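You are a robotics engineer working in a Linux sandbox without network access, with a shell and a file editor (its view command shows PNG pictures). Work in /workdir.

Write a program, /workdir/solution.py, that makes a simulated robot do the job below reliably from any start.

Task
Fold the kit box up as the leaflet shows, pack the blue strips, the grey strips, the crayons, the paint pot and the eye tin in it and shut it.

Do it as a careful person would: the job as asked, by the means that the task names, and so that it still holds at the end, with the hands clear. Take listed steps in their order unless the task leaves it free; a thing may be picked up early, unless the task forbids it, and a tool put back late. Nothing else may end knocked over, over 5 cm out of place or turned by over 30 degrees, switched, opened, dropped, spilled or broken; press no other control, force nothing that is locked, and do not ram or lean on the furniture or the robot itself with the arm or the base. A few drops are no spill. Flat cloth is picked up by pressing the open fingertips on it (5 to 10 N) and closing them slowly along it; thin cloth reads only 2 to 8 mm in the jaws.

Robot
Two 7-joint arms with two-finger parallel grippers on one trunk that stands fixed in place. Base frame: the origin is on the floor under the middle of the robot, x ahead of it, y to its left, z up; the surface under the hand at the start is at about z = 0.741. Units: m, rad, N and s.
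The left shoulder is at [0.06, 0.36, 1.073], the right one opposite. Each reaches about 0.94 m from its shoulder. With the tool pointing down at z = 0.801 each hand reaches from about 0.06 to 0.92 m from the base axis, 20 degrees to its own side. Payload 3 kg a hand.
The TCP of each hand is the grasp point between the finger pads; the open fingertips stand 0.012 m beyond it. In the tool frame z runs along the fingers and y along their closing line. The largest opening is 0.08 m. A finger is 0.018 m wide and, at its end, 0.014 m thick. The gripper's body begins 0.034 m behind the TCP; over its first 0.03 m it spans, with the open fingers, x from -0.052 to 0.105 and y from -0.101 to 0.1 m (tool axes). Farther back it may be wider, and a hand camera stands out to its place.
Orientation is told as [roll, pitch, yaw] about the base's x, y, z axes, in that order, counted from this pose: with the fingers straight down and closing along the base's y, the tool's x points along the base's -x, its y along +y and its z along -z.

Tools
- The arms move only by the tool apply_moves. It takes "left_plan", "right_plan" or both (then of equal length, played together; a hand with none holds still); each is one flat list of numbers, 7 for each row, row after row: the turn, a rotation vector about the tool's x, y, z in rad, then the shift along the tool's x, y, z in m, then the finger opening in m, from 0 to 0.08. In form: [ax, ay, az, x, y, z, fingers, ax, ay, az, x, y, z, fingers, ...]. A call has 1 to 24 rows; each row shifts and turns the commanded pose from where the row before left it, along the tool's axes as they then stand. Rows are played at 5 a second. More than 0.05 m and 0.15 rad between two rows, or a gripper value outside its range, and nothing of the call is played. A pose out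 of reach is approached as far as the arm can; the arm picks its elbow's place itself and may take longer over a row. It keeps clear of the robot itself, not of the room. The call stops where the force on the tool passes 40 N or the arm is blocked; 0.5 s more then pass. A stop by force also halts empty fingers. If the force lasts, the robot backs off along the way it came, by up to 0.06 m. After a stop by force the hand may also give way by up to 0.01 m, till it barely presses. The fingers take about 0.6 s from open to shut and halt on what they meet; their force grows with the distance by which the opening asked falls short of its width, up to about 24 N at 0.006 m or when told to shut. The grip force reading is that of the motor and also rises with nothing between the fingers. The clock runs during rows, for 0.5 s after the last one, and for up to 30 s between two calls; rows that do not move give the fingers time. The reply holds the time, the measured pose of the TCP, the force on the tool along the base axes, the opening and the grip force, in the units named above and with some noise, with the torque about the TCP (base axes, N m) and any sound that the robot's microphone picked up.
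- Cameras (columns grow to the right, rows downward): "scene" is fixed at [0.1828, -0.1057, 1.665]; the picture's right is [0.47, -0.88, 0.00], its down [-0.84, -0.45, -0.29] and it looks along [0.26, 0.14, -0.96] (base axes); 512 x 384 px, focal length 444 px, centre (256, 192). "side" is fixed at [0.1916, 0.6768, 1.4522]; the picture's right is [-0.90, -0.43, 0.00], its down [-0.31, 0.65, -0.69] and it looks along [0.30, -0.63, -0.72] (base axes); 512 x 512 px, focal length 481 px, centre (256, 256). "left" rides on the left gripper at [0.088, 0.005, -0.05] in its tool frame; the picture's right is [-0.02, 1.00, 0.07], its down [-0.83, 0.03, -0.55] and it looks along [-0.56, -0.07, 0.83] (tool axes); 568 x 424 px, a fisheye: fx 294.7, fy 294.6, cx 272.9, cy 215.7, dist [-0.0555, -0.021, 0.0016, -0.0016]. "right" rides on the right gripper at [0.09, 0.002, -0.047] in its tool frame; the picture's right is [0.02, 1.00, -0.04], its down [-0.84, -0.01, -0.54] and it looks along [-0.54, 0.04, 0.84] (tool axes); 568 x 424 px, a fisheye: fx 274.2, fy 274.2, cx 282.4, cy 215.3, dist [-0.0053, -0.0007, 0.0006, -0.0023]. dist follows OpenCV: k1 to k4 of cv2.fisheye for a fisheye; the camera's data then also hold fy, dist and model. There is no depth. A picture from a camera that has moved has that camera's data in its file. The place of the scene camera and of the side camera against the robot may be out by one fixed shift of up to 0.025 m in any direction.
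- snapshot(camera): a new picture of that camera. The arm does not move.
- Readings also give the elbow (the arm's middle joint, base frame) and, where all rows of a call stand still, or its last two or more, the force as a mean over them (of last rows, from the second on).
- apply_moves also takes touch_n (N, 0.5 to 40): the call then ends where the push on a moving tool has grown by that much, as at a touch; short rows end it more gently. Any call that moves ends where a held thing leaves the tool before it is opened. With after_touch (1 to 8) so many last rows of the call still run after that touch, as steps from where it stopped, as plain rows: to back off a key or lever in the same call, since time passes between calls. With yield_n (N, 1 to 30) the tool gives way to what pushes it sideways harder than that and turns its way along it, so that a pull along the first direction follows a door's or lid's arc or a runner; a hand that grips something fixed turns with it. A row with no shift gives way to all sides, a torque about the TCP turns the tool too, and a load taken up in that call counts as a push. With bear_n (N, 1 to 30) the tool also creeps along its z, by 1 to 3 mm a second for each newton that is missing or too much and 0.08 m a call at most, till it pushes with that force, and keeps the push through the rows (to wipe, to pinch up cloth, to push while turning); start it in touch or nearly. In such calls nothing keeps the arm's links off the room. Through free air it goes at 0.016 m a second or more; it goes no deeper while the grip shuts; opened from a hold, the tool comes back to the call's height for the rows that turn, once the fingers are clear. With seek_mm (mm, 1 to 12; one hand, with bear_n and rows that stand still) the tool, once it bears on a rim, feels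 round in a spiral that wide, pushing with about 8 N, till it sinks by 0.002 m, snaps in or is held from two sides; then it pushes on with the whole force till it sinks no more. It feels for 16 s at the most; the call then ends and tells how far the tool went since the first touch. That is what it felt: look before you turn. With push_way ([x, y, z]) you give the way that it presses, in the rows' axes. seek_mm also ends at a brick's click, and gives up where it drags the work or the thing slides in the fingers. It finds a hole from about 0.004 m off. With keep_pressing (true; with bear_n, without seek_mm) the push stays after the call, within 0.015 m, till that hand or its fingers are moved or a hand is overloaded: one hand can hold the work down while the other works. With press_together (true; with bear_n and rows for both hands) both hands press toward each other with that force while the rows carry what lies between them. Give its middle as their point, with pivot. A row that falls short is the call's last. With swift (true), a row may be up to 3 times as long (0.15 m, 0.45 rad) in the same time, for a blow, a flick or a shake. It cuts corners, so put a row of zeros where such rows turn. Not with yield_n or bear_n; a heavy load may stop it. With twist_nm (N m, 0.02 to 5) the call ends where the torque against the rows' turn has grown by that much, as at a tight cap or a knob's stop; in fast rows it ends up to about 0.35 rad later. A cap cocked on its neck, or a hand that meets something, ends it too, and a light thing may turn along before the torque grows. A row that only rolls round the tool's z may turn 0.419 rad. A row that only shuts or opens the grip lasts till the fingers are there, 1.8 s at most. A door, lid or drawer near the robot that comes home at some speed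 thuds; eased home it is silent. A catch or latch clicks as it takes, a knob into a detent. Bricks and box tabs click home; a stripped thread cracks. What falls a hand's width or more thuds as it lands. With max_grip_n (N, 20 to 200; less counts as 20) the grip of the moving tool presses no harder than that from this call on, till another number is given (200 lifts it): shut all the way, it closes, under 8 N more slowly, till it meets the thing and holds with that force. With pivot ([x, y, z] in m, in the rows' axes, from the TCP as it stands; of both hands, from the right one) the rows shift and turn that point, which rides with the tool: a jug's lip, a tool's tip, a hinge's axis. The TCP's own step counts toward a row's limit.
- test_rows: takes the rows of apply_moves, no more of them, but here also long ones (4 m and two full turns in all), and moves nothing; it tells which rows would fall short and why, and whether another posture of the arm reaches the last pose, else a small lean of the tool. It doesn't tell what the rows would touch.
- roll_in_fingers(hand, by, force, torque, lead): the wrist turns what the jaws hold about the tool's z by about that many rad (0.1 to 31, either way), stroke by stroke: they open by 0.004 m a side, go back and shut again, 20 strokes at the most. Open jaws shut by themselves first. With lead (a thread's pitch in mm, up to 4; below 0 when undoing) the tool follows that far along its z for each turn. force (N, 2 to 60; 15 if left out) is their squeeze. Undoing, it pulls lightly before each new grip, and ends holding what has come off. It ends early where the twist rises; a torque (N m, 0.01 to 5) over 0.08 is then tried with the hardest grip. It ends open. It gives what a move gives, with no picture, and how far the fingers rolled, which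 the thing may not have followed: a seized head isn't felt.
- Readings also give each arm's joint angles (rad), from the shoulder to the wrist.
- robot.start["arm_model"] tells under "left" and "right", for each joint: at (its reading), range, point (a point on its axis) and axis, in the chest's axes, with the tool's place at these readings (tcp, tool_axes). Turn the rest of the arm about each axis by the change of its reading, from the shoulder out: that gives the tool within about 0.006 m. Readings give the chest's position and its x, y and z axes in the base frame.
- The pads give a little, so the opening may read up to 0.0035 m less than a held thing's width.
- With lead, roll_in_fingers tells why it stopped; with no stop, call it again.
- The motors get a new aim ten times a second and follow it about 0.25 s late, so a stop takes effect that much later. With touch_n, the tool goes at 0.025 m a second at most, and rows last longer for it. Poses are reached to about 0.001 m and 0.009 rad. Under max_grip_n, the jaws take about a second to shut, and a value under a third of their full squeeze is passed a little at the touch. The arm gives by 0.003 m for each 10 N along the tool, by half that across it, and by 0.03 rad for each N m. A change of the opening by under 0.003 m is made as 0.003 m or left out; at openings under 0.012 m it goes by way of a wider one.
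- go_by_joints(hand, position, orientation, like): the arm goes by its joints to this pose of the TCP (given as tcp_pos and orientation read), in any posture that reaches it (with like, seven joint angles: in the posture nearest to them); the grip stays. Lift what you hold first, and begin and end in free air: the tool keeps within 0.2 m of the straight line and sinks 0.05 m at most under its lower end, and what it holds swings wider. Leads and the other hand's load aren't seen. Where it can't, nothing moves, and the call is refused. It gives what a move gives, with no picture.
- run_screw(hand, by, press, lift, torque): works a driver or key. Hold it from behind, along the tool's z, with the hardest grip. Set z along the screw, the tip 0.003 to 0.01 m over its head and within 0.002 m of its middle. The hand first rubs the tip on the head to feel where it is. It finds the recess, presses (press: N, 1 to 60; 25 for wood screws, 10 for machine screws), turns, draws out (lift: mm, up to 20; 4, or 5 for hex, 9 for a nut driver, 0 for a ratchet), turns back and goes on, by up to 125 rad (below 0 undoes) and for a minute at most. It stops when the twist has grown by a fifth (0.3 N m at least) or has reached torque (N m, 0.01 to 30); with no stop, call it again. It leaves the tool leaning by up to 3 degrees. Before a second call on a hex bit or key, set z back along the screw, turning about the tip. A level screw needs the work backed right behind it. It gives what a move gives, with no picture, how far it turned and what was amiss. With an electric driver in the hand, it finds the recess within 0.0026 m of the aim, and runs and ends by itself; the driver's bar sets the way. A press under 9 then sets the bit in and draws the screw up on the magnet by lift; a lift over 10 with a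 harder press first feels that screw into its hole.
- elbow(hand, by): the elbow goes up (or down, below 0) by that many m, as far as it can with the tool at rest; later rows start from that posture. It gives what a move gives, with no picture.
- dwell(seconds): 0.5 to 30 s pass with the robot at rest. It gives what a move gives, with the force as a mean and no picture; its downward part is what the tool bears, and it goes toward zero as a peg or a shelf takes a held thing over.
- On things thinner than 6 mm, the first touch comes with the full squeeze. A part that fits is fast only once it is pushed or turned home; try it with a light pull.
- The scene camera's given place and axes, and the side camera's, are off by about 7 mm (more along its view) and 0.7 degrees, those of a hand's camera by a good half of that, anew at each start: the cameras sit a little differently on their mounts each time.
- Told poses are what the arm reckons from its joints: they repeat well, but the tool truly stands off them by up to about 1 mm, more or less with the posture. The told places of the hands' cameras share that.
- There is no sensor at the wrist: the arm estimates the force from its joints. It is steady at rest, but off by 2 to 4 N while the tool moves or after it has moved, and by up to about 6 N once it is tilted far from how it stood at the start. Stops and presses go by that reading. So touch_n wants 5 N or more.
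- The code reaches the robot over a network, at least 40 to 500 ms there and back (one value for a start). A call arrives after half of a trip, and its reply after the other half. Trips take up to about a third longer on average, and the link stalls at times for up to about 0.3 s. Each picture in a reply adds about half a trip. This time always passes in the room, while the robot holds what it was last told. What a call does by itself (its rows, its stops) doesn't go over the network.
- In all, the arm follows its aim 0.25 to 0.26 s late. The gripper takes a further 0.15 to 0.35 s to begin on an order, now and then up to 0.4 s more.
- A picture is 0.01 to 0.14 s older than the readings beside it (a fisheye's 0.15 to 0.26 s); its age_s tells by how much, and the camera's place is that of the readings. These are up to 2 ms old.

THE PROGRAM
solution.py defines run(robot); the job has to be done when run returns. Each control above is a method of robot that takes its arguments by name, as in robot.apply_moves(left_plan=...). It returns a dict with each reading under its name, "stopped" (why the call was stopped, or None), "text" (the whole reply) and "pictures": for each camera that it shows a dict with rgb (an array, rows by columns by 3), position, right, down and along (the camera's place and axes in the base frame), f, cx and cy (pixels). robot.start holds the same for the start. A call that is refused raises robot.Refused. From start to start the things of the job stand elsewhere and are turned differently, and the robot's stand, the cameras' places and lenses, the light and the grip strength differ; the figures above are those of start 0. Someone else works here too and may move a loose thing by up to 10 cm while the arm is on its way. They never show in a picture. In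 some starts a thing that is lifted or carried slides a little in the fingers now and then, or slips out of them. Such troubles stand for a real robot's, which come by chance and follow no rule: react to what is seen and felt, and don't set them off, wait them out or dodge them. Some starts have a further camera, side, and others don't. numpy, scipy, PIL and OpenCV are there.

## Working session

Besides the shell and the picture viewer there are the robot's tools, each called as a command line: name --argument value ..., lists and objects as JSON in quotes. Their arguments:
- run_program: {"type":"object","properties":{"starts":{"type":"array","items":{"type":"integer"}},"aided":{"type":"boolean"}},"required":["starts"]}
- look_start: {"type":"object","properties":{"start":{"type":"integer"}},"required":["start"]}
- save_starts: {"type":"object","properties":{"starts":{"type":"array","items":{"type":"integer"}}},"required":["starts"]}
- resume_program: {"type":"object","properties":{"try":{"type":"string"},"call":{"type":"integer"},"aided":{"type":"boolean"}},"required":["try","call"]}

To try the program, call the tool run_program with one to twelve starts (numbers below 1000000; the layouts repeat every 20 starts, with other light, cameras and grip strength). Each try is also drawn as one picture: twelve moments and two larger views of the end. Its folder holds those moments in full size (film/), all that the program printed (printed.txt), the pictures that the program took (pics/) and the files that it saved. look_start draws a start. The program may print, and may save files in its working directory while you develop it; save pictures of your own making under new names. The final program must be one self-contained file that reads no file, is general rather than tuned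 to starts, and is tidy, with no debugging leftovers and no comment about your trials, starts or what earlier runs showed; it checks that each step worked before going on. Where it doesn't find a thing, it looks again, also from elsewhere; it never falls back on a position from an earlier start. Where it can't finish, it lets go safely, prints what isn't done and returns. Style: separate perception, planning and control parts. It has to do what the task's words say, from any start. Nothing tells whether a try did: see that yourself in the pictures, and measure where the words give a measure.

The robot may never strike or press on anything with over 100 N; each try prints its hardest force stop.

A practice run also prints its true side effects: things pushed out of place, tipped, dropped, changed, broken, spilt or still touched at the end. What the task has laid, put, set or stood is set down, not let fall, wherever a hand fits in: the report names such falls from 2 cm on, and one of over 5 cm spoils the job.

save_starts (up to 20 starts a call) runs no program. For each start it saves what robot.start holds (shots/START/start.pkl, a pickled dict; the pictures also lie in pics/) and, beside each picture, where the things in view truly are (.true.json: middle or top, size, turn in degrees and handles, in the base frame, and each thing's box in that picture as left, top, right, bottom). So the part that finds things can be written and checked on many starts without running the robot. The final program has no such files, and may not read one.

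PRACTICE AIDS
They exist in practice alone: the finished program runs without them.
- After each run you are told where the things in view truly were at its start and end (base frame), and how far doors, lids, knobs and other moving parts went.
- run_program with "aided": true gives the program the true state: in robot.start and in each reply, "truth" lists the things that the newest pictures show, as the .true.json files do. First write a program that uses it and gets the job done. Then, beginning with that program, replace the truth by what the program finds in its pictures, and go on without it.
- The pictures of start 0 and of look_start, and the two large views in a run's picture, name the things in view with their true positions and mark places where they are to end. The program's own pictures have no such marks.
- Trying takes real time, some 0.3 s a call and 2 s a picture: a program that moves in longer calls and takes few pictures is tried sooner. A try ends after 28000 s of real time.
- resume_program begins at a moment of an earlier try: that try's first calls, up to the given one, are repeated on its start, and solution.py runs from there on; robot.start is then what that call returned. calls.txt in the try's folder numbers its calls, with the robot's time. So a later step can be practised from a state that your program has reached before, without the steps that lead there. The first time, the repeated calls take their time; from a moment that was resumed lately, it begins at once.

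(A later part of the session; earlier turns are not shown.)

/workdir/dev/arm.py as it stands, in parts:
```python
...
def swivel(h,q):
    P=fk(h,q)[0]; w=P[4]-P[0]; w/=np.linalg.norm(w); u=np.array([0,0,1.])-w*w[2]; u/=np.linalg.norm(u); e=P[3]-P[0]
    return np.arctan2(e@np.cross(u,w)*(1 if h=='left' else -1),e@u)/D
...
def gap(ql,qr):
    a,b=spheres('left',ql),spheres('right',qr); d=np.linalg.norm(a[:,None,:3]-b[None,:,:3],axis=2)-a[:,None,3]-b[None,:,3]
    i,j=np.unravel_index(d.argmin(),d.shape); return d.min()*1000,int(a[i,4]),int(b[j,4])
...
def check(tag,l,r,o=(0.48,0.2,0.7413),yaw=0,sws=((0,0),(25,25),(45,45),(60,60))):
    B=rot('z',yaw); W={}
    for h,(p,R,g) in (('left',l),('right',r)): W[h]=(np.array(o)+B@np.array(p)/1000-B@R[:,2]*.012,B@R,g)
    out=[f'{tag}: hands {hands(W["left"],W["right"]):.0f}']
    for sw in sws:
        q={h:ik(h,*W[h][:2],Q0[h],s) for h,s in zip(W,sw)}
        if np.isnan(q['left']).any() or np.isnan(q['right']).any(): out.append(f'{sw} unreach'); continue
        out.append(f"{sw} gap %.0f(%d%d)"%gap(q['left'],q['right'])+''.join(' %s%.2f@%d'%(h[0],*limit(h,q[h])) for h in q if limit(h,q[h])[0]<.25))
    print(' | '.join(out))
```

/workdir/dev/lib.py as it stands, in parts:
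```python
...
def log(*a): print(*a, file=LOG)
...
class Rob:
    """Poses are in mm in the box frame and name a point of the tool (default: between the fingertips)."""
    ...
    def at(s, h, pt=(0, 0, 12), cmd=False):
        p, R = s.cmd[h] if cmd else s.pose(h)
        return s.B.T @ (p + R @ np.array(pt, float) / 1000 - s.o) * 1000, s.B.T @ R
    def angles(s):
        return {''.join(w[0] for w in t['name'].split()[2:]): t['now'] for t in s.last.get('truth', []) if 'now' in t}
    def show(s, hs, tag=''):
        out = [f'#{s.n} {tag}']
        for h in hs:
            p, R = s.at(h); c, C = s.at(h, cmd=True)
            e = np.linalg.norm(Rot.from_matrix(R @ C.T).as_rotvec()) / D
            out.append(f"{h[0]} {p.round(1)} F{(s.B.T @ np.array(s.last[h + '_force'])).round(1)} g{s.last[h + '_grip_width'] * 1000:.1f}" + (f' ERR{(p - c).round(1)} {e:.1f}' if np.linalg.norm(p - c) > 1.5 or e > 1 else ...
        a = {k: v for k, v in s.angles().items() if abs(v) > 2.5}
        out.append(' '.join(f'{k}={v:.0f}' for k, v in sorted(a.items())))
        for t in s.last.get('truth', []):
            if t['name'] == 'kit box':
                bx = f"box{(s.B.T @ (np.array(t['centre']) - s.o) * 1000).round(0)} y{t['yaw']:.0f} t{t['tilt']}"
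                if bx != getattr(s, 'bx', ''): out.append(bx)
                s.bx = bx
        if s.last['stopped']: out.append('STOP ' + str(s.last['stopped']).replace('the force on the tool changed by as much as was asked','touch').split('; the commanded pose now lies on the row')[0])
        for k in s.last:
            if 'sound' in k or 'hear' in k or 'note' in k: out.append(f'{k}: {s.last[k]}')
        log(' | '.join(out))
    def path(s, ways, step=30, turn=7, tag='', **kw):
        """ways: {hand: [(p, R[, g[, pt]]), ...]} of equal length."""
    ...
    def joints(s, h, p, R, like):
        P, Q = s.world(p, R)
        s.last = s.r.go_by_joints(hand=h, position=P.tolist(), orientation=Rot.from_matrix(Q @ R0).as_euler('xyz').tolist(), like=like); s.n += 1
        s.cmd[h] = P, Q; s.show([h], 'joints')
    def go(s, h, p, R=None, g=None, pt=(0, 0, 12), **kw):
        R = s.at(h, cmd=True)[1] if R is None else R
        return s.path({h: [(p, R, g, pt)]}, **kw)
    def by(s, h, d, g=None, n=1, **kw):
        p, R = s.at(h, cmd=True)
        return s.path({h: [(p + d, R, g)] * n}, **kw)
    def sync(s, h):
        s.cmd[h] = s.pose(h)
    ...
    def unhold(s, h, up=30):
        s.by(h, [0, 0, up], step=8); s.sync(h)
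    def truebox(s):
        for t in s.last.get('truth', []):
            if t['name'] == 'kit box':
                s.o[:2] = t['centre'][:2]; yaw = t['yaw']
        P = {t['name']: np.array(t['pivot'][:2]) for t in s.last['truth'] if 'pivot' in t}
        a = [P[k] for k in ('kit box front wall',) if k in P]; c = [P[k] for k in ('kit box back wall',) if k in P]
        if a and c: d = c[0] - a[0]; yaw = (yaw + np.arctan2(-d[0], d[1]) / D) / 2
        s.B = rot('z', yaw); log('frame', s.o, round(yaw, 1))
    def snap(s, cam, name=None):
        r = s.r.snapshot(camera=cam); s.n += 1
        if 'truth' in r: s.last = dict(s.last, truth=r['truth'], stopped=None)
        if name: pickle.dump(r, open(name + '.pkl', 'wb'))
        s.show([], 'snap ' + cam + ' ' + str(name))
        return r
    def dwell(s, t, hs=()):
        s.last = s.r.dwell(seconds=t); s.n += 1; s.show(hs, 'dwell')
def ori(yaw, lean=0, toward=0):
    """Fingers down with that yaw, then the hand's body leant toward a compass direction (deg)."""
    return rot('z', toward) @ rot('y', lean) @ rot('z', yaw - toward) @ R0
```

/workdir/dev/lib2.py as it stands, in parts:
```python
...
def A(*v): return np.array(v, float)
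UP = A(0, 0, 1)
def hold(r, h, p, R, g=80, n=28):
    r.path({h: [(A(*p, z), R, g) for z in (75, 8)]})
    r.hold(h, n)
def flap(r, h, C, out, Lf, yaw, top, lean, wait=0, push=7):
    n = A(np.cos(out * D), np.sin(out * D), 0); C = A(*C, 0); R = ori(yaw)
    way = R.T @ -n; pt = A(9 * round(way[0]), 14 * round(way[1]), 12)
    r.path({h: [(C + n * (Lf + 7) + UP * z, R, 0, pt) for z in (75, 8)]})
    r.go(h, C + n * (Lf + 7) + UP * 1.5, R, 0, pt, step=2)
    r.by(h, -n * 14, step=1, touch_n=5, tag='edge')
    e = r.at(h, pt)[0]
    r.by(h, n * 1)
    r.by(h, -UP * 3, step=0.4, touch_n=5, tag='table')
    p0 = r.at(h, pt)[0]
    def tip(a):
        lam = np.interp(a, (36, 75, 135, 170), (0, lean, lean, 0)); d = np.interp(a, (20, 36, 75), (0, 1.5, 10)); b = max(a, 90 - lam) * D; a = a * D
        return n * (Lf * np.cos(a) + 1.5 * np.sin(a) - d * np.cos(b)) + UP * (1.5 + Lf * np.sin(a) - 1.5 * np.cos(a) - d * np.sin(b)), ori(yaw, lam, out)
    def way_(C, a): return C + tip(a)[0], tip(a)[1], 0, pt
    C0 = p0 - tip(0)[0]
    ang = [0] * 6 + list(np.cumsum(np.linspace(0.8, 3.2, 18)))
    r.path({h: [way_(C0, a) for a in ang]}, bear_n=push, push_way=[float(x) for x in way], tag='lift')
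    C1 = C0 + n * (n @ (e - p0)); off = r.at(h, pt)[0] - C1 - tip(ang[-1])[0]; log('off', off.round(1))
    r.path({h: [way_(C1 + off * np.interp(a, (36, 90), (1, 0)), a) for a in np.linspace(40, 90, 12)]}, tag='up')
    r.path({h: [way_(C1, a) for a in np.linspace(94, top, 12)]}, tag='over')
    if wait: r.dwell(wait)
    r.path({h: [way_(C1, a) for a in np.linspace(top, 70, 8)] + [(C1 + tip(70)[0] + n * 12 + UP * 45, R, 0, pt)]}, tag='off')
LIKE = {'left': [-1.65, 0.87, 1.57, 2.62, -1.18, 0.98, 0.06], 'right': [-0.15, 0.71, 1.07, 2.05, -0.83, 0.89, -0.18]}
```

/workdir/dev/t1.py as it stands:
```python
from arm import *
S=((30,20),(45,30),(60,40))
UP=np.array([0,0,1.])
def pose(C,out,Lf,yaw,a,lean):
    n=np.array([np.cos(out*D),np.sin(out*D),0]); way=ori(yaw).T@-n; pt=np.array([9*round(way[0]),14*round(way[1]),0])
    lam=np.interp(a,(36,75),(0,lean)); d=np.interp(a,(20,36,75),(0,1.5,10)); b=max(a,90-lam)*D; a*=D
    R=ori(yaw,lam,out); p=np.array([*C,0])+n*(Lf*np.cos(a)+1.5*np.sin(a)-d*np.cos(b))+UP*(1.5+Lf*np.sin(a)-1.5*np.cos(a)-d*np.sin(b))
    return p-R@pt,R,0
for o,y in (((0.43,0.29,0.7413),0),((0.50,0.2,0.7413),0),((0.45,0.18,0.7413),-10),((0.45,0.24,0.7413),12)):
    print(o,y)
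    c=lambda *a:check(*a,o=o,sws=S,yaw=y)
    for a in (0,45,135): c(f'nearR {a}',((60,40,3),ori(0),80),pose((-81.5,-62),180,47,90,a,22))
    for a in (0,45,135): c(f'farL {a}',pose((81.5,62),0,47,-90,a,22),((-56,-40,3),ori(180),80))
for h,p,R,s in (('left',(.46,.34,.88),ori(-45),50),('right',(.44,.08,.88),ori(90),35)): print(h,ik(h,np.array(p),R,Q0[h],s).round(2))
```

```bash
cd /workdir && ./lastlog
```

```text
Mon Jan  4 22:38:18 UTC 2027
/workdir/runs/025_start0
#7 joints | l [ 29.9 200.4 120.7] F[ 0.6  0.5 -0.2] g30.4 |  | box[0. 0. 1.] y0 t0
#8 joints | r [-140.5 -100.   119.8] F[-1.6 -1.8  1.5] g29.6 | 
#9 snap side None | 
#10  | l [59.6 40.   8. ] F[ 0.8  0.  -1.8] g80.0 | 
#11  | l [59.7 40.6  2.9] F[2.7 2.7 1.1] g80.0 |  | STOP stopped in row 8 (left hand): touch
#12  | l [60.4 39.5  2.7] F[-3.8  6.  28.7] g80.0 | 
#13  | r [-150.6  -62.     8. ] F[0.3 0.4 2. ] g0.0 |  | box[1. 0. 1.] y0 t0
#14  | r [-150.5  -62.6    1.8] F[1.  1.2 1.8] g0.0 | 
#15 edge | r [-140.7  -62.5    1.9] F[2.  2.2 2.2] g0.0 |  | box[ 1. -1.  1.] y0 t0 | STOP stopped in row 14 (right hand): touch
#16  | r [-140.9  -62.4    1.9] F[2.  2.2 2.1] g0.0 | 
#17 table | r [-141.6  -62.7    0.4] F[1.9 2.3 2.8] g0.0 |  | STOP stopped in row 8 (right hand): touch
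#18 lift | r [-131.7  -62.8   25. ] F[-6.1 -3.2 -0.9] g0.0 | ls=30 | box[ 3. -1.  1.] y0 t0
off [ 0.9 -0.  -1.9]
#19 up | r [-91.1 -62.4  35.7] F[-1.1  2.2  2.6] g0.0 ERR[3.1 0.3 2.1] 0.5 | ls=14 | box[ 4. -1.  1.] y0 t0
#20 over | r [-66.8 -62.8  24.4] F[-0.5  1.9  2.4] g0.0 | ls=14
#21 dwell | ls=14 | box[ 3. -2.  1.] y0 t0
#22 off | r [-119.7  -62.9   81.7] F[-0.1 -1.5  1. ] g0.0 | ls=14
#23 snap side None | ls=14
#24  | l [59.7 39.5 21.6] F[ 1.3 -0.4 -1. ] g80.0 ERR[ -0.7  -0.  -11.1] 0.3 | ls=14 | box[ 2. -1.  1.] y0 t0
#25  | l [150.6 110.5  90.2] F[ 2.4  1.1 -1.1] g0.0 | r [-99.4 -69.7  89.9] F[-3.3 -2.2  1.4] g80.0 | ls=14
#26 snap side None | ls=14
frame [0.462  0.204  0.7413] 0.2
#27  | r [-55.7 -39.7   7.8] F[-0.4 -1.3  1.1] g80.0 | ls=14 | box[0. 0. 1.] y0 t0
#28  | r [-55.6 -39.5   3.5] F[-0.8 -0.5  2.1] g80.0 | ls=14 | STOP stopped in row 11 (right hand): touch
#29  | r [-55.4 -39.1   3.1] F[-4.4 -7.5 27.5] g79.6 | ls=14
#30  | l [149.4  61.7   8.8] F[-0.3 -0.1 -1.9] g0.0 | ls=14
#31  | l [149.1  61.6   2.8] F[ 0.5  0.9 -0.4] g0.0 | ls=14
#32 edge | l [141.5  62.3   3. ] F[2.3 0.8 0.1] g0.0 | ls=14 | box[0. 1. 1.] y0 t0 | STOP stopped in row 10 (left hand): touch
#33  | l [141.9  62.2   2.3] F[1.  1.1 0.5] g0.0 | ls=14
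#34 table | l [141.8  62.4  -0.2] F[0.8 2.8 2.9] g0.0 | ls=14
#35 lift | l [133.4  62.8  24.7] F[ 5.   2.8 -3.5] g0.0 | ls=14 rs=33 | box[0. 1. 1.] y1 t0
off [-0.   0.4 -1.5]
#36 up | l [95.9 61.9 35.4] F[6.5 1.3 4.3] g0.0 ERR[ 0.9 -0.4  2.3] 0.2 | ls=14 rs=87 | box[-1.  1.  1.] y1 t0
#37 over | l [67.7 61.6 25.7] F[0.5 0.7 3.9] g0.0 ERR[-0.7 -0.8  2.4] 0.1 | ls=14 rs=132
#38 dwell | ls=14 rs=133 | box[0. 2. 1.] y1 t0
#39 off | l [121.2  63.2  79.6] F[ 0.4  0.6 -0.5] g0.0 ERR[ 0.1  0.8 -1.9] 0.1 | ls=14 rs=79 | box[0. 2. 1.] y0 t0
#40 snap side None | ls=14 rs=79
```

```bash
cd /workdir
python3 - <<'E'
s=open('dev/lib2.py').read()
s=s[:s.index('def flap')]+'''def flap(r, h, C, out, Lf, yaw, top, lean, wait=0, push=7):
    n = A(np.cos(out * D), np.sin(out * D), 0); C = A(*C, 0); R = ori(yaw)
    way = R.T @ -n; pt = A(9 * round(way[0]), 14 * round(way[1]), 12); kw = dict(bear_n=push, push_way=[float(x) for x in way])
    def rim(a): return n * (Lf * np.cos(a * D) + 1.5 * np.sin(a * D)) + UP * (1.5 + Lf * np.sin(a * D) - 1.5 * np.cos(a * D))
    r.path({h: [(C + n * (Lf + 6) + UP * z, R, 0, pt) for z in (75, 8)]})
    r.go(h, C + n * (Lf + 6) + UP * 1.5, R, 0, pt, step=2)
    r.by(h, -n * 16, step=1, touch_n=5, tag='edge')
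    r.by(h, n * 1)
    r.by(h, -UP * 4.4, step=0.4, touch_n=5, tag='table')
    p0 = r.at(h, pt)[0]
    ang = [0] * 6 + list(np.cumsum(np.linspace(0.8, 3.2, 18)))
    r.path({h: [(p0 + rim(a) - rim(0), R, 0, pt) for a in ang]}, tag='lift', **kw)
    r.path({h: [(p0 + n * 3 + UP * z, R, 0, pt) for z in (18, 3.5)]}, step=5)
    r.by(h, -n * 11, step=1, touch_n=5, tag='edge2')
    p1 = r.at(h, pt)[0]
    ang = [13] * 3 + list(13 + np.cumsum(np.linspace(1, 3.6, 14)))
    r.path({h: [(p1 + rim(a) - rim(13), R, 0, pt) for a in ang]}, tag='lift2', **kw)
    C1 = p1 - rim(13); C1[2] = p0[2]
    def way_(a, off=0):
        lam = np.interp(a, (45, 80, 135, 170), (0, lean, lean, 0)); d = np.interp(a, (45, 80), (7, 10)); b = max(a, 90 - lam) * D
        return C1 + off + rim(a) - d * (n * np.cos(b) + UP * np.sin(b)), ori(yaw, lam, out), 0, pt
    off = r.at(h, pt)[0] - way_(ang[-1])[0]; log('off', off.round(1))
    r.path({h: [way_(a, off * np.interp(a, (45, 90), (1, 0))) for a in np.linspace(49, top, 20)]}, tag='over')
    if wait: r.dwell(wait)
    r.path({h: [way_(a) for a in np.linspace(top, 70, 8)] + [(way_(70)[0] + n * 12 + UP * 45, R, 0, pt)]}, tag='off')
def ear(r, h, sx, sy, side, g=12, wait=1):
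    R = ori(-90 * sy); X0 = 81.5 + 40 / np.tan(side * D)
    def P(w, v, z=37): return A(sx * (X0 - w), sy * (73 + v), z)
    r.path({h: [(P(-26, 36, 85), R, 0), (P(-26, 36), R, 0)]})
    r.path({h: [(P(*a), R, 0) for a in ((0, 36), (14, 24), (12, 16))] + [(P(12, 16), R, 50)]}, step=7, tag='sweep')
    w = X0 - 86 + g / 2
    r.path({h: [(P(*a), R, 50) for a in ((12, -5), (w, -30))]}, step=7, tag='in')
    r.path({h: [(P(w, -30), R, g)] * int(1 + wait * 5)}, tag='pinch')
    r.path({h: [(P(*a), R, 50) for a in ((w, -30), (12, -5), (12, 24), (12, 24, 85))]}, step=15, tag='out')
'''+s[s.index('LIKE ='):]
open('dev/lib2.py','w').write(s)
E
cat > dev/e5.py <<'E'
def run(robot):
    r = Rob(robot, (0.46, 0.205, 0.7413), 0, 12)
    L, Rr = H
    flap(r, Rr, (-81.5, -62), 180, 47, 90, 137, 22, 20)
    r.unhold(L)
    r.path({L: [((150, 110, 90), ori(-90), 0)], Rr: [((-100, -70, 90), ori(180), 80)]})
    r.truebox()
    hold(r, Rr, (-56, -40), ori(180))
    flap(r, L, (81.5, 62), 0, 47, -90, 137, 22, 20)
    r.unhold(Rr)
    hold(r, Rr, (0, -108), ori(180), n=20)
    r.truebox()
    ear(r, L, 1, 1, r.angles()['rs'])
    ear(r, L, -1, 1, r.angles()['ls'], g=15)
    r.snap('side')
E
./mk
```

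```text
(no output)
```

resume_program --try "025_start0" --call 12 --aided true

```text
start 0: the program crashed; ended at 167 s after 38 calls; force stops 0; side effects: kit box is still touched; kit box inner is still touched; picture: runs/026_start0/film.png
truly, at the start (base frame, m): kit box middle [0.48, 0.16, 0.742], turned 0.0 degrees; blue strips middle [0.534, -0.163, 0.757], turned 83.0 degrees; kit box inside top [0.48, 0.162, 0.744], turned 0.0 degrees; grey strips middle [0.601, -0.14, 0.757], turned 68.0 degrees; crayons middle [0.418, -0.084, 0.757], turned 76.0 degrees; paint pot middle [0.501, -0.069, 0.766], turned 143.0 degrees; eye tin middle [0.451, -0.168, 0.759], turned 137.0 degrees; packing board middle [0.502, -0.129, 0.745], turned -106.0 degrees; kit box front wall middle [0.48, 0.06, 0.742], turned to -0.0 degrees (shut 90.0, open 0.0); kit box wall top middle [0.479, 0.033, 0.742], turned to -0.0 degrees (shut 90.0, open 0.0); kit box right side middle [0.585, 0.16, 0.742], turned to 0.0 degrees (shut 90.0, open 0.0); kit box right front ear middle [0.585, 0.057, 0.742], turned to -0.0 degrees (shut 90.0, open 0.0); kit box inner wall middle [0.479, 0.007, 0.742], turned to 0.0 degrees (shut 90.0, open 0.0); kit box left side middle [0.375, 0.161, 0.742], turned to 0.0 degrees (shut 90.0, open 0.0); kit box back wall middle [0.481, 0.261, 0.742], turned to -0.0 degrees (shut 90.0, open 0.0); kit box left front ear middle [0.375, 0.058, 0.742], turned to -0.0 degrees (shut 90.0, open 0.0)
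truly, at the end (base frame, m): kit box middle [0.461, 0.205, 0.742], turned 1.0 degrees; blue strips middle [0.534, -0.163, 0.757], turned 83.0 degrees; kit box inside top [0.461, 0.207, 0.744], turned 1.0 degrees; grey strips middle [0.601, -0.14, 0.757], turned 68.0 degrees; crayons middle [0.418, -0.084, 0.757], turned 76.0 degrees; paint pot middle [0.501, -0.069, 0.766], turned 143.0 degrees; eye tin middle [0.451, -0.168, 0.759], turned 137.0 degrees; kit box front wall middle [0.462, 0.105, 0.742], turned to -0.0 degrees (shut 90.0, open 0.0); kit box wall top middle [0.463, 0.078, 0.742], turned to -0.0 degrees (shut 90.0, open 0.0); kit box inner wall middle [0.463, 0.052, 0.742], turned to 0.0 degrees (shut 90.0, open 0.0); kit box right back ear middle [0.521, 0.278, 0.771], turned to 93.9 degrees (shut 90.0, open 0.0); kit box right front ear middle [0.55, 0.104, 0.765], turned to -1.4 degrees (shut 90.0, open 0.0); kit box left front ear middle [0.357, 0.102, 0.743], turned to 0.0 degrees (shut 90.0, open 0.0); kit box right side middle [0.548, 0.207, 0.765], turned to 76.8 degrees (shut 90.0, open 0.0); kit box back wall middle [0.459, 0.306, 0.742], turned to -0.0 degrees (shut 90.0, open 0.0); kit box right lid wing middle [0.553, 0.405, 0.742], turned to 0.0 degrees (shut 90.0, open 0.0)
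truly, parts that move: kit box front wall turns from 90 (shut) to 0 (open) degrees: -0 at the start, -0 to -0 on the way, -0 at the end; kit box wall top turns from 90 (shut) to 0 (open) degrees: -0 at the start, -0 to -0 on the way, -0 at the end; kit box right side turns from 90 (shut) to 0 (open) degrees: 0 at the start, 0 to 134.1 on the way, 76.8 at the end; kit box right front ear turns from 90 (shut) to 0 (open) degrees: -0 at the start, -1.4 to -0 on the way, -1.4 at the end; kit box inner wall turns from 90 (shut) to 0 (open) degrees: 0 at the start, 0 to 0 on the way, 0 at the end; kit box left side turns from 90 (shut) to 0 (open) degrees: 0 at the start, 0 to 1.7 on the way, 1.5 at the end; kit box back wall turns from 90 (shut) to 0 (open) degrees: -0 at the start, -0 to -0 on the way, -0 at the end; kit box left front ear turns from 90 (shut) to 0 (open) degrees: -0 at the start, -0 to -0 on the way, 0 at the end
Traceback (most recent call last):
  File "solution.py", line 188, in run
    ear(r, L, -1, 1, r.angles()['ls'], g=15)
                     ~~~~~~~~~~^^^^^^
KeyError: 'ls'
```

```bash
cd /workdir && ./lastlog
```

```text
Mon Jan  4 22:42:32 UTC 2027
/workdir/runs/026_start0
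#13  | r [-148.8  -62.2    7.7] F[0.1 0.3 1.7] g0.0 |  | box[1. 0. 1.] y0 t0
#14  | r [-148.5  -62.2    1.4] F[1.2 0.9 2.2] g0.0 | 
#15 edge | r [-141.1  -62.2    2.3] F[0.  0.6 1.9] g0.0 |  | box[ 1. -1.  1.] y0 t0 | STOP stopped in row 11 (right hand): touch
#16  | r [-141.7  -62.3    1.3] F[0.1 0.4 1.7] g0.0 | 
#17 table | r [-142.4  -62.     0.6] F[0.9 0.7 1.5] g0.0 |  | STOP stopped in row 8 (right hand): touch
#18 lift | r [-123.3  -61.9   28.5] F[-0.9 -1.9 -1. ] g0.0 |  | box[ 3. -1.  1.] y0 t0
#19  | r [-145.4  -61.7    3.9] F[-1.8  0.6  2.4] g0.0 | 
#20 edge2 | r [-138.4  -61.8    4.3] F[-3.1  1.   2.4] g0.0 |  | STOP stopped in row 11 (right hand): touch
#21 lift2 | r [-126.1  -62.7   27.4] F[-1.4 -0.1  1.3] g0.0 | 
off [ 0.3 -0.8  0.1]
#22 over | r [-65.9 -61.2  22.5] F[-0.1  1.7  1.1] g0.0 | 
#23 dwell | 
#24 off | r [-117.8  -62.1   81.6] F[-0.8 -1.   0.9] g0.0 ERR[ 1.5 -0.2 -0.3] 0.4 | 
#25  | l [59.7 39.5 21.5] F[1.4 0.8 0.8] g80.0 ERR[ -1.   -0.3 -11. ] 0.5 |  | box[ 2. -1.  1.] y0 t0
#26  | l [149.9 110.3  91. ] F[ 1.1 -0.5 -2.1] g0.0 | r [-100.5  -70.2   89.8] F[-1.2  0.3  2.1] g80.0 | 
frame [0.462  0.204  0.7413] 0.2
#27  | r [-57.2 -40.2   7.9] F[-0.6  0.3 -0.3] g80.0 |  | box[0. 0. 1.] y0 t0
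#28  | r [-56.6 -40.    3.6] F[-0.8 -0.8  1.5] g80.0 |  | STOP stopped in row 9 (right hand): touch
#29  | r [-56.6 -39.6   3.3] F[-4.5 -7.2 27.5] g79.6 | 
#30  | l [148.2  61.4   9. ] F[ 1.7 -0.2 -0.9] g0.0 | 
#31  | l [149.1  62.8   2. ] F[ 1.   0.5 -0.4] g0.0 | 
#32 edge | l [141.4  63.2   2.7] F[ 1.2 -0.6 -1.5] g0.0 |  | box[0. 1. 1.] y0 t0 | STOP stopped in row 11 (left hand): touch
#33  | l [142.2  62.4   1.9] F[0.7 1.3 0.2] g0.0 | 
#34 table | l [141.9  62.4  -0.2] F[1.8 1.1 1.2] g0.0 |  | STOP stopped in row 10 (left hand): touch
#35 lift | l [131.   62.5  28.4] F[2.  0.4 0.8] g0.0 | rs=4 | box[-1.  1.  1.] y1 t0
#36  | l [144.8  62.4   3.1] F[2.2 0.9 0.5] g0.0 | rs=4
#37 edge2 | l [139.8  62.2   3.1] F[1.9 1.9 1.1] g0.0 | rs=5 | box[-1.  2.  1.] y1 t0 | STOP stopped in row 9 (left hand): touch
#38 lift2 | l [131.1  63.1  25. ] F[ 5.6 -0.  -2.6] g0.0 | rs=34 | box[-2.  2.  1.] y1 t0
off [ 3.2  0.8 -1.6]
#39 over | l [65.9 61.1 25.9] F[ 2.5 -0.2  2. ] g0.0 ERR[-0.9 -1.1  3.2] 0.3 | rs=133
#40 dwell | rs=134 | box[-1.  3.  1.] y1 t0
#41 off | l [120.6  63.   79.3] F[-0.1  0.4 -1.1] g0.0 ERR[-0.1  0.8 -1.9] 0.1 | rs=80
#42  | r [-56.5 -40.   20.5] F[-0.6  0.1 -0.2] g80.0 ERR[  0.1  -0.4 -12.8] 0.4 | rs=80 | box[-1.  1.  1.] y1 t0
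#43  | r [  -0.7 -108.2    8.3] F[-0.8 -0.4  3.2] g80.0 | rs=80
#44  | r [  -1.1 -108.1    3.4] F[-0.9 -0.7  2.6] g80.0 | rs=80 | STOP stopped in row 11 (right hand): touch
#45  | r [  -0.9 -107.2    3.4] F[-5.5 -6.3 20.8] g80.0 | rs=80
frame [0.461  0.205  0.7413] 0.9
#46  | l [115.3 108.7  36.4] F[-0.2  1.  -0.2] g0.0 | rs=80 | box[0. 0. 1.] y1 t0
#47 sweep | l [77.  88.5 37. ] F[1.3 0.1 1.2] g50.3 | rbe=84 rs=90
#48 in | l [80.4 42.1 36.9] F[0.4 0.9 0.2] g50.3 | rbe=142 rs=76
#49 pinch | l [80.4 42.  36.5] F[ 1.8  0.8 -1.5] g11.3 | rbe=170 rs=86
#50 out | l [76.6 96.1 84.5] F[ 0.7  0.5 -1. ] g50.3 | rbe=94 rs=77
```

```bash
cd /workdir/dev; python3 - <<'E'
s=open('t1.py').read()
exec(s[:s.index('for o,y')])
for o,y in (((0.43,0.29,0.7413),-3),):
  for hy,ly,hl in ((22,62,0),(22,40,0),(22,20,0),(22,20,10),(22,40,10),(10,10,15)):
    print(hy,ly,hl)
    c=lambda *a:check(*a,o=o,sws=S[1:2],yaw=y)
    for a in (0,135): c(f' nearR {a}',((62,hy,3),ori(0,hl,0),80),pose((-81.5,-ly),180,47,90,a,22))
    for a in (30,135): c(f' farL {a}',pose((81.5,ly),0,47,-90,a,22),((-58+hl*1.5,-hy,3),ori(180,hl,180),80))
for l in open('../runs/026_start0/joints.txt'):
    t,a,b,s=eval(l)
    if t in('lift','over','pinch'): print(t,'%.0f(%d%d)'%gap(a,b),'sw %.0f %.0f'%(swivel('left',a),swivel('right',b)))
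E
```

```text
22 62 0
 nearR 0: hands 37 | (45, 30) gap 47(45)
 nearR 135: hands 21 | (45, 30) gap 50(46)
 farL 30: hands 37 | (45, 30) gap 21(45)
 farL 135: hands 17 | (45, 30) gap 27(46)
22 40 0
 nearR 0: hands 15 | (45, 30) gap 31(45)
 nearR 135: hands 14 | (45, 30) gap 34(46)
 farL 30: hands 15 | (45, 30) gap 9(45)
 farL 135: hands 11 | (45, 30) gap 17(46)
22 20 0
 nearR 0: hands -5 | (45, 30) gap 18(45)
 nearR 135: hands 3 | (45, 30) gap 20(46)
 farL 30: hands -5 | (45, 30) gap 0(45)
 farL 135: hands 2 | (45, 30) gap 10(46)
22 20 10
 nearR 0: hands 4 | (45, 30) gap 40(45)
 nearR 135: hands -5 | (45, 30) gap 45(46)
 farL 30: hands -5 | (45, 30) gap 20(45)
 farL 135: hands -5 | (45, 30) gap 39(45)
22 40 10
 nearR 0: hands 15 | (45, 30) gap 49(45)
 nearR 135: hands 15 | (45, 30) gap 54(46)
 farL 30: hands 15 | (45, 30) gap 28(45)
 farL 135: hands 15 | (45, 30) gap 44(45)
10 10 15
 nearR 0: hands 11 | (45, 30) gap 53(45)
 nearR 135: hands -12 | (45, 30) gap 57(45)
 farL 30: hands -15 | (45, 30) gap 23(45)
 farL 135: hands -20 | (45, 30) gap 46(45)
lift 67(45) sw 42 27
over 70(46) sw 42 16
lift 50(45) sw 52 40
over 47(46) sw 54 40
pinch 73(56) sw 49 38
```

```bash
cd /workdir
cat > dev/e5.py <<'E'
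def run(robot):
    r = Rob(robot, (0.46, 0.205, 0.7413), 0, 9)
    L, h = H
    hold(r, L, (62, 24), ori(0), n=30)
    Lf = 47; n = A(-1, 0, 0); C = A(-81.5, -62, 0); R = ori(90, 0.5, 0)
    way = R.T @ -n; pt = A(9 * round(way[0]), 14 * round(way[1]), 12)
    def rim(a): return n * (Lf * np.cos(a * D) + 1.5 * np.sin(a * D)) + UP * (1.5 + Lf * np.sin(a * D) - 1.5 * np.cos(a * D))
    r.path({h: [(C + n * (Lf + 6) + UP * z, R, 0, pt) for z in (75, 8)]})
    e = C + n * Lf
    for push in (12, 12, 12, 9, 9, 9, 15, 15):
        r.go(h, e + n * 4 + UP * (1.5 - e[2]), R, 0, pt, step=2)
        r.by(h, -n * 16, step=1, touch_n=5, tag='edge')
        e = r.at(h, pt)[0]
        r.by(h, n * 1)
        r.by(h, -UP * 4.4, step=0.4, touch_n=5, tag='table')
        p0 = r.at(h, pt)[0]
        ang = [0] * 6 + list(np.cumsum(np.linspace(1, 3, 10)))
        r.path({h: [(p0 + rim(a) - rim(0), R, 0, pt) for a in ang]}, tag=f'lift {push}', bear_n=push, push_way=[float(x) for x in way], keep_pressing=True)
        r.by(h, n * 25, step=6); r.sync(h)
E
./mk
```

```text
(no output)
```

resume_program --try "025_start0" --call 9 --aided true

```text
start 0: the program ran to its end; ended at 136 s after 52 calls; force stops 0; side effects: kit box is still touched; picture: runs/027_start0/film.png
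truly, at the start (base frame, m): kit box middle [0.48, 0.16, 0.742], turned 0.0 degrees; blue strips middle [0.534, -0.163, 0.757], turned 83.0 degrees; kit box inside top [0.48, 0.162, 0.744], turned 0.0 degrees; grey strips middle [0.601, -0.14, 0.757], turned 68.0 degrees; crayons middle [0.418, -0.084, 0.757], turned 76.0 degrees; paint pot middle [0.501, -0.069, 0.766], turned 143.0 degrees; eye tin middle [0.451, -0.168, 0.759], turned 137.0 degrees; packing board middle [0.502, -0.129, 0.745], turned -106.0 degrees; kit box front wall middle [0.48, 0.06, 0.742], turned to -0.0 degrees (shut 90.0, open 0.0); kit box wall top middle [0.479, 0.033, 0.742], turned to -0.0 degrees (shut 90.0, open 0.0); kit box right side middle [0.585, 0.16, 0.742], turned to 0.0 degrees (shut 90.0, open 0.0); kit box right front ear middle [0.585, 0.057, 0.742], turned to -0.0 degrees (shut 90.0, open 0.0); kit box inner wall middle [0.479, 0.007, 0.742], turned to 0.0 degrees (shut 90.0, open 0.0); kit box left side middle [0.375, 0.161, 0.742], turned to 0.0 degrees (shut 90.0, open 0.0); kit box back wall middle [0.481, 0.261, 0.742], turned to -0.0 degrees (shut 90.0, open 0.0); kit box left front ear middle [0.375, 0.058, 0.742], turned to -0.0 degrees (shut 90.0, open 0.0)
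truly, at the end (base frame, m): kit box middle [0.464, 0.203, 0.742], turned 1.0 degrees; blue strips middle [0.534, -0.163, 0.757], turned 83.0 degrees; kit box inside top [0.464, 0.205, 0.744], turned 1.0 degrees; grey strips middle [0.601, -0.14, 0.757], turned 68.0 degrees; paint pot middle [0.501, -0.069, 0.766], turned 143.0 degrees; kit box right side middle [0.569, 0.205, 0.742], turned to 0.1 degrees (shut 90.0, open 0.0); kit box left front ear middle [0.36, 0.1, 0.747], turned to 0.0 degrees (shut 90.0, open 0.0); kit box left side middle [0.359, 0.202, 0.747], turned to 11.3 degrees (shut 90.0, open 0.0); kit box right back ear middle [0.568, 0.304, 0.742], turned to 0.0 degrees (shut 90.0, open 0.0); kit box back wall middle [0.463, 0.304, 0.742], turned to 0.0 degrees (shut 90.0, open 0.0); kit box right front ear middle [0.57, 0.102, 0.742], turned to 0.0 degrees (shut 90.0, open 0.0); kit box front wall middle [0.465, 0.103, 0.742], turned to -0.0 degrees (shut 90.0, open 0.0); kit box wall top middle [0.465, 0.076, 0.742], turned to 0.0 degrees (shut 90.0, open 0.0); kit box left back ear middle [0.358, 0.302, 0.747], turned to 0.0 degrees (shut 90.0, open 0.0); kit box right lid wing middle [0.556, 0.403, 0.742], turned to 0.0 degrees (shut 90.0, open 0.0); kit box inner wall middle [0.466, 0.05, 0.742], turned to -0.0 degrees (shut 90.0, open 0.0)
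truly, parts that move: kit box front wall turns from 90 (shut) to 0 (open) degrees: -0 at the start, -0 to -0 on the way, -0 at the end; kit box wall top turns from 90 (shut) to 0 (open) degrees: -0 at the start, -0 to -0 on the way, 0 at the end; kit box right side turns from 90 (shut) to 0 (open) degrees: 0 at the start, 0 to 0.1 on the way, 0.1 at the end; kit box right front ear turns from 90 (shut) to 0 (open) degrees: -0 at the start, -0 to -0 on the way, 0 at the end; kit box inner wall turns from 90 (shut) to 0 (open) degrees: 0 at the start, 0 to 0 on the way, -0 at the end; kit box left side turns from 90 (shut) to 0 (open) degrees: 0 at the start, 0 to 29.8 on the way, 11.3 at the end; kit box back wall turns from 90 (shut) to 0 (open) degrees: -0 at the start, -0 to -0 on the way, 0 at the end; kit box left front ear turns from 90 (shut) to 0 (open) degrees: -0 at the start, -0 to -0 on the way, 0 at the end
```

```bash
cd /workdir && ./lastlog | grep -E "UTC|lift|table|#12"
```

```text
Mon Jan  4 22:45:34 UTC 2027
#12  | l [62.5 22.7  2.4] F[-3.   5.9 28.9] g80.0 | 
#17 table | r [-142.4  -62.2    0.7] F[ 0.3 -0.1  2.5] g0.0 |  | STOP stopped in row 7 (right hand): touch
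#18 lift 12 | r [-135.8  -63.6   14.3] F[-10.8  -2.3  -0.6] g0.0 | ls=17 | box[3. 0. 1.] y0 t0
#23 table | r [-140.   -62.4    0.4] F[-2.7  1.1  1.8] g0.0 |  | STOP stopped in row 8 (right hand): touch
#24 lift 12 | r [-134.4  -62.3   14.8] F[-9.7 -2.  -0.4] g0.0 | ls=20
#29 table | r [-140.1  -62.5    0.5] F[-0.7 -0.5  3.2] g0.0 | ls=4 | STOP stopped in row 7 (right hand): touch
#30 lift 12 | r [-132.8  -62.8   15. ] F[-11.8  -4.2  -1.1] g0.0 | ls=22 | box[ 3. -1.  1.] y1 t0
#35 table | r [-139.   -62.8    0.4] F[-1.4 -0.4  1.6] g0.0 | ls=5 | STOP stopped in row 4 (right hand): touch
#36 lift 9 | r [-133.8  -63.    14.6] F[-7.6  0.  -1.6] g0.0 | ls=23 | box[ 3. -1.  1.] y1 t0
#41 table | r [-138.1  -61.9    0.5] F[-3.3 -2.7  4.8] g0.0 | ls=6 | STOP stopped in row 4 (right hand): touch
#42 lift 9 | r [-133.3  -62.    15.1] F[-7.6 -0.7 -0.2] g0.0 | ls=24
#47 table | r [-138.2  -62.     0.5] F[-3.3 -1.7  4.4] g0.0 | ls=7 | STOP stopped in row 6 (right hand): touch
#48 lift 9 | r [-133.2  -62.3   14.9] F[-5.7 -1.6 -1. ] g0.0 | ls=26
#53 table | r [-138.8  -62.1    0.5] F[1.2 0.  2.8] g0.0 | ls=8 | STOP stopped in row 8 (right hand): touch
#54 lift 15 | r [-130.   -62.    15.6] F[-11.8  -5.    2.3] g0.0 | ls=28 | box[ 4. -2.  1.] y1 t0
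#59 table | r [-137.7  -61.9    0.3] F[-0.3 -0.8  1.7] g0.0 | ls=9 | box[ 3. -2.  1.] y1 t0 | STOP stopped in row 7 (right hand): touch
#60 lift 15 | r [-129.2  -61.7   15.9] F[-12.4  -1.7   3.7] g0.0 | ls=30 | box[ 4. -2.  1.] y1 t0
```

```bash
cd /workdir
python3 - <<'E'
s=open('dev/lib2.py').read()
a=s.index("    ang = [0] * 6 + list(np.cumsum(np.linspace(0.8, 3.2, 18)))"); b=s.index("    if wait: r.dwell(wait)")
s=s[:a]+'''    ang = [0] * 6 + list(np.cumsum(np.linspace(1, 3.8 if top else 4.6, 10)))
    r.path({h: [(p0 + rim(a) - rim(0), R, 0, pt) for a in ang]}, tag='lift', **kw)
    r.path({h: [(p0 + n * 5 + UP * z, R, 0, pt) for z in (14, 4)]}, step=5)
    r.go(h, p0 + n * 3 + UP * 1, R, 0, pt, step=2)
    r.by(h, -n * 12, step=1, touch_n=5, tag='edge2')
    p1 = r.at(h, pt)[0]
    ang = [7] * 4 + list(7 + np.cumsum(np.linspace(1.4, 3.6, 10)))
    r.path({h: [(p1 + rim(a) - rim(7), R, 0, pt) for a in ang]}, tag='lift2', **kw)
    C1 = p1 - rim(7); C1[2] = p0[2]
    if not top: return
    def way_(a, off=0):
        lam = np.interp(a, (40, 80, 135, 170), (0, lean, lean, 0)); d = np.interp(a, (32, 80), (5, 10)); b = max(a, 90 - lam) * D
        return C1 + off + rim(a) - d * (n * np.cos(b) + UP * np.sin(b)), ori(yaw, lam, out), 0, pt
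    off = r.at(h, pt)[0] - way_(ang[-1])[0]; log('off', off.round(1))
    r.path({h: [way_(a, off * np.interp(a, (45, 90), (1, 0))) for a in np.linspace(35, top, 22)]}, tag='over')
'''+s[b:]
s=s.replace("wait=0, push=7","wait=0, push=12")
s+='''def front(r, h):
    X = -45
    flap(r, h, (X, -127), -90, 51.5, 90, 0, 0)
    W = []
    for u, z, yaw in ((80, 40, 90), (68, 55, 90), (48, 69, 90), (35, 74, 120), (22, 77, 150), (10, 78, 180), (-5, 76, 180)):
        sup = 9 * abs(np.sin(yaw * D)) + 14 * abs(np.cos(yaw * D))
        W.append(((X, -76.5 - u - sup, z), ori(yaw), 0))
    r.path({h: W[:3]}, step=5, tag='rise')
    r.path({h: W[3:]}, step=5, tag='upright')
def roll(r, h):
    X = -52; R = ori(180, 15, 180)
    for u, z, g in ((9, 75, 42), (-10, 67, 42), (-14, 56, 42), (-14, 44, 42), (-12, 34, 42), (-10, 28, 30), (-6, 24, 20), (-3.5, 23, 13), (-3.5, 23, 9)):
        r.go(h, (X, -76.5 - u, z), R, g, step=4, tag='roll')
'''
open('dev/lib2.py','w').write(s)
s=open('dev/lib.py').read()
s=s.replace("""        return {''.join(w[0] for w in t['name'].split()[2:]): t['now'] for t in s.last.get('truth', []) if 'now' in t}""","""        s.known = dict(getattr(s, 'known', {}), **{''.join(w[0] for w in t['name'].split()[2:]): t['now'] for t in s.last.get('truth', []) if 'now' in t})
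        return s.known""")
s=s.replace("""        a = {k: v for k, v in s.angles().items() if abs(v) > 2.5}
""","""        old = s.shown = getattr(s, 'shown', {})
        a = {k: v for k, v in s.angles().items() if abs(v - old.get(k, 0)) > 1.5}; old.update(a)
""").replace("""out.append('STOP ' + str(s.last['stopped'])""","""out.append('STOP ' + str(s.last['stopped'])[11:]""")
open('dev/lib.py','w').write(s)
E
cat > dev/e5.py <<'E'
def run(robot):
    r = Rob(robot, (0.46, 0.205, 0.7413), 0, 12)
    L, Rr = H
    flap(r, Rr, (-81.5, -62), 180, 47, 90, 137, 22, 20)
    r.unhold(L)
    r.path({L: [((150, 110, 90), ori(-90), 0)], Rr: [((-100, -70, 90), ori(180), 80)]})
    r.truebox()
    hold(r, Rr, (-58, -24), ori(180), n=30)
    flap(r, L, (81.5, 62), 0, 47, -90, 137, 22, 20)
    r.unhold(Rr)
    hold(r, Rr, (0, -110), ori(180), n=20)
    r.snap('side'); r.truebox()
    ear(r, L, 1, 1, 80, g=15)
    ear(r, L, -1, 1, 80, g=17)
    r.unhold(Rr)
    r.path({L: [((0, 140, 90), ori(0), 80)], Rr: [((0, -110, 90), ori(90), 0)]})
    hold(r, L, (8, 110), ori(0), n=28)
    r.truebox()
    ear(r, Rr, 1, -1, 77, g=15)
    ear(r, Rr, -1, -1, 77, g=15)
    r.go(Rr, (-45, -190, 85), ori(90), 0)
    r.snap('right')
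    front(r, Rr)
    r.snap('side')
E
./mk
```

```text
(no output)
```

resume_program --try "027_start0" --call 12 --aided true

```text
start 0: the program ran to its end; ended at 243 s after 76 calls; force stops 0; side effects: kit box is still touched; kit box inner is still touched; kit box lid is still touched; picture: runs/028_start0/film.png
truly, at the start (base frame, m): kit box middle [0.48, 0.16, 0.742], turned 0.0 degrees; blue strips middle [0.534, -0.163, 0.757], turned 83.0 degrees; kit box inside top [0.48, 0.162, 0.744], turned 0.0 degrees; grey strips middle [0.601, -0.14, 0.757], turned 68.0 degrees; crayons middle [0.418, -0.084, 0.757], turned 76.0 degrees; paint pot middle [0.501, -0.069, 0.766], turned 143.0 degrees; eye tin middle [0.451, -0.168, 0.759], turned 137.0 degrees; packing board middle [0.502, -0.129, 0.745], turned -106.0 degrees; kit box front wall middle [0.48, 0.06, 0.742], turned to -0.0 degrees (shut 90.0, open 0.0); kit box wall top middle [0.479, 0.033, 0.742], turned to -0.0 degrees (shut 90.0, open 0.0); kit box right side middle [0.585, 0.16, 0.742], turned to 0.0 degrees (shut 90.0, open 0.0); kit box right front ear middle [0.585, 0.057, 0.742], turned to -0.0 degrees (shut 90.0, open 0.0); kit box inner wall middle [0.479, 0.007, 0.742], turned to 0.0 degrees (shut 90.0, open 0.0); kit box left side middle [0.375, 0.161, 0.742], turned to 0.0 degrees (shut 90.0, open 0.0); kit box back wall middle [0.481, 0.261, 0.742], turned to -0.0 degrees (shut 90.0, open 0.0); kit box left front ear middle [0.375, 0.058, 0.742], turned to -0.0 degrees (shut 90.0, open 0.0)
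truly, at the end (base frame, m): kit box middle [0.458, 0.207, 0.742], turned 2.0 degrees; blue strips middle [0.534, -0.163, 0.757], turned 83.0 degrees; kit box inside top [0.458, 0.209, 0.744], turned 2.0 degrees; grey strips middle [0.601, -0.14, 0.757], turned 68.0 degrees; crayons middle [0.418, -0.084, 0.757], turned 76.0 degrees; paint pot middle [0.501, -0.069, 0.766], turned 143.0 degrees; kit box back wall middle [0.455, 0.307, 0.742], turned to -0.0 degrees (shut 90.0, open 0.0); kit box inner wall middle [0.461, 0.093, 0.796], turned to 18.5 degrees (shut 90.0, open 0.0); kit box right back ear middle [0.515, 0.282, 0.77], turned to 90.5 degrees (shut 90.0, open 0.0); kit box left front ear middle [0.39, 0.114, 0.773], turned to 51.8 degrees (shut 90.0, open 0.0); kit box wall top middle [0.461, 0.09, 0.77], turned to 50.3 degrees (shut 90.0, open 0.0); kit box lid middle [0.452, 0.402, 0.742], turned to 0.0 degrees (shut 90.0, open 0.0); kit box front wall middle [0.461, 0.11, 0.754], turned to 31.0 degrees (shut 90.0, open 0.0); kit box left back ear middle [0.364, 0.304, 0.764], turned to 1.0 degrees (shut 90.0, open 0.0); kit box right lid wing middle [0.547, 0.408, 0.742], turned to 0.1 degrees (shut 90.0, open 0.0); kit box right front ear middle [0.517, 0.132, 0.771], turned to 84.2 degrees (shut 90.0, open 0.0)
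truly, parts that move: kit box front wall turns from 90 (shut) to 0 (open) degrees: -0 at the start, -0 to 31 on the way, 31 at the end; kit box wall top turns from 90 (shut) to 0 (open) degrees: -0 at the start, -0.1 to 50.3 on the way, 50.3 at the end; kit box right side turns from 90 (shut) to 0 (open) degrees: 0 at the start, 0 to 135.7 on the way, 79.8 at the end; kit box right front ear turns from 90 (shut) to 0 (open) degrees: -0 at the start, -1.2 to 153.6 on the way, 84.2 at the end; kit box inner wall turns from 90 (shut) to 0 (open) degrees: 0 at the start, 0 to 20.2 on the way, 18.5 at the end; kit box left side turns from 90 (shut) to 0 (open) degrees: 0 at the start, 0 to 135.9 on the way, 82.4 at the end; kit box back wall turns from 90 (shut) to 0 (open) degrees: -0 at the start, -0.1 to 0.1 on the way, -0 at the end; kit box left front ear turns from 90 (shut) to 0 (open) degrees: -0 at the start, -3 to 83.5 on the way, 51.8 at the end
```

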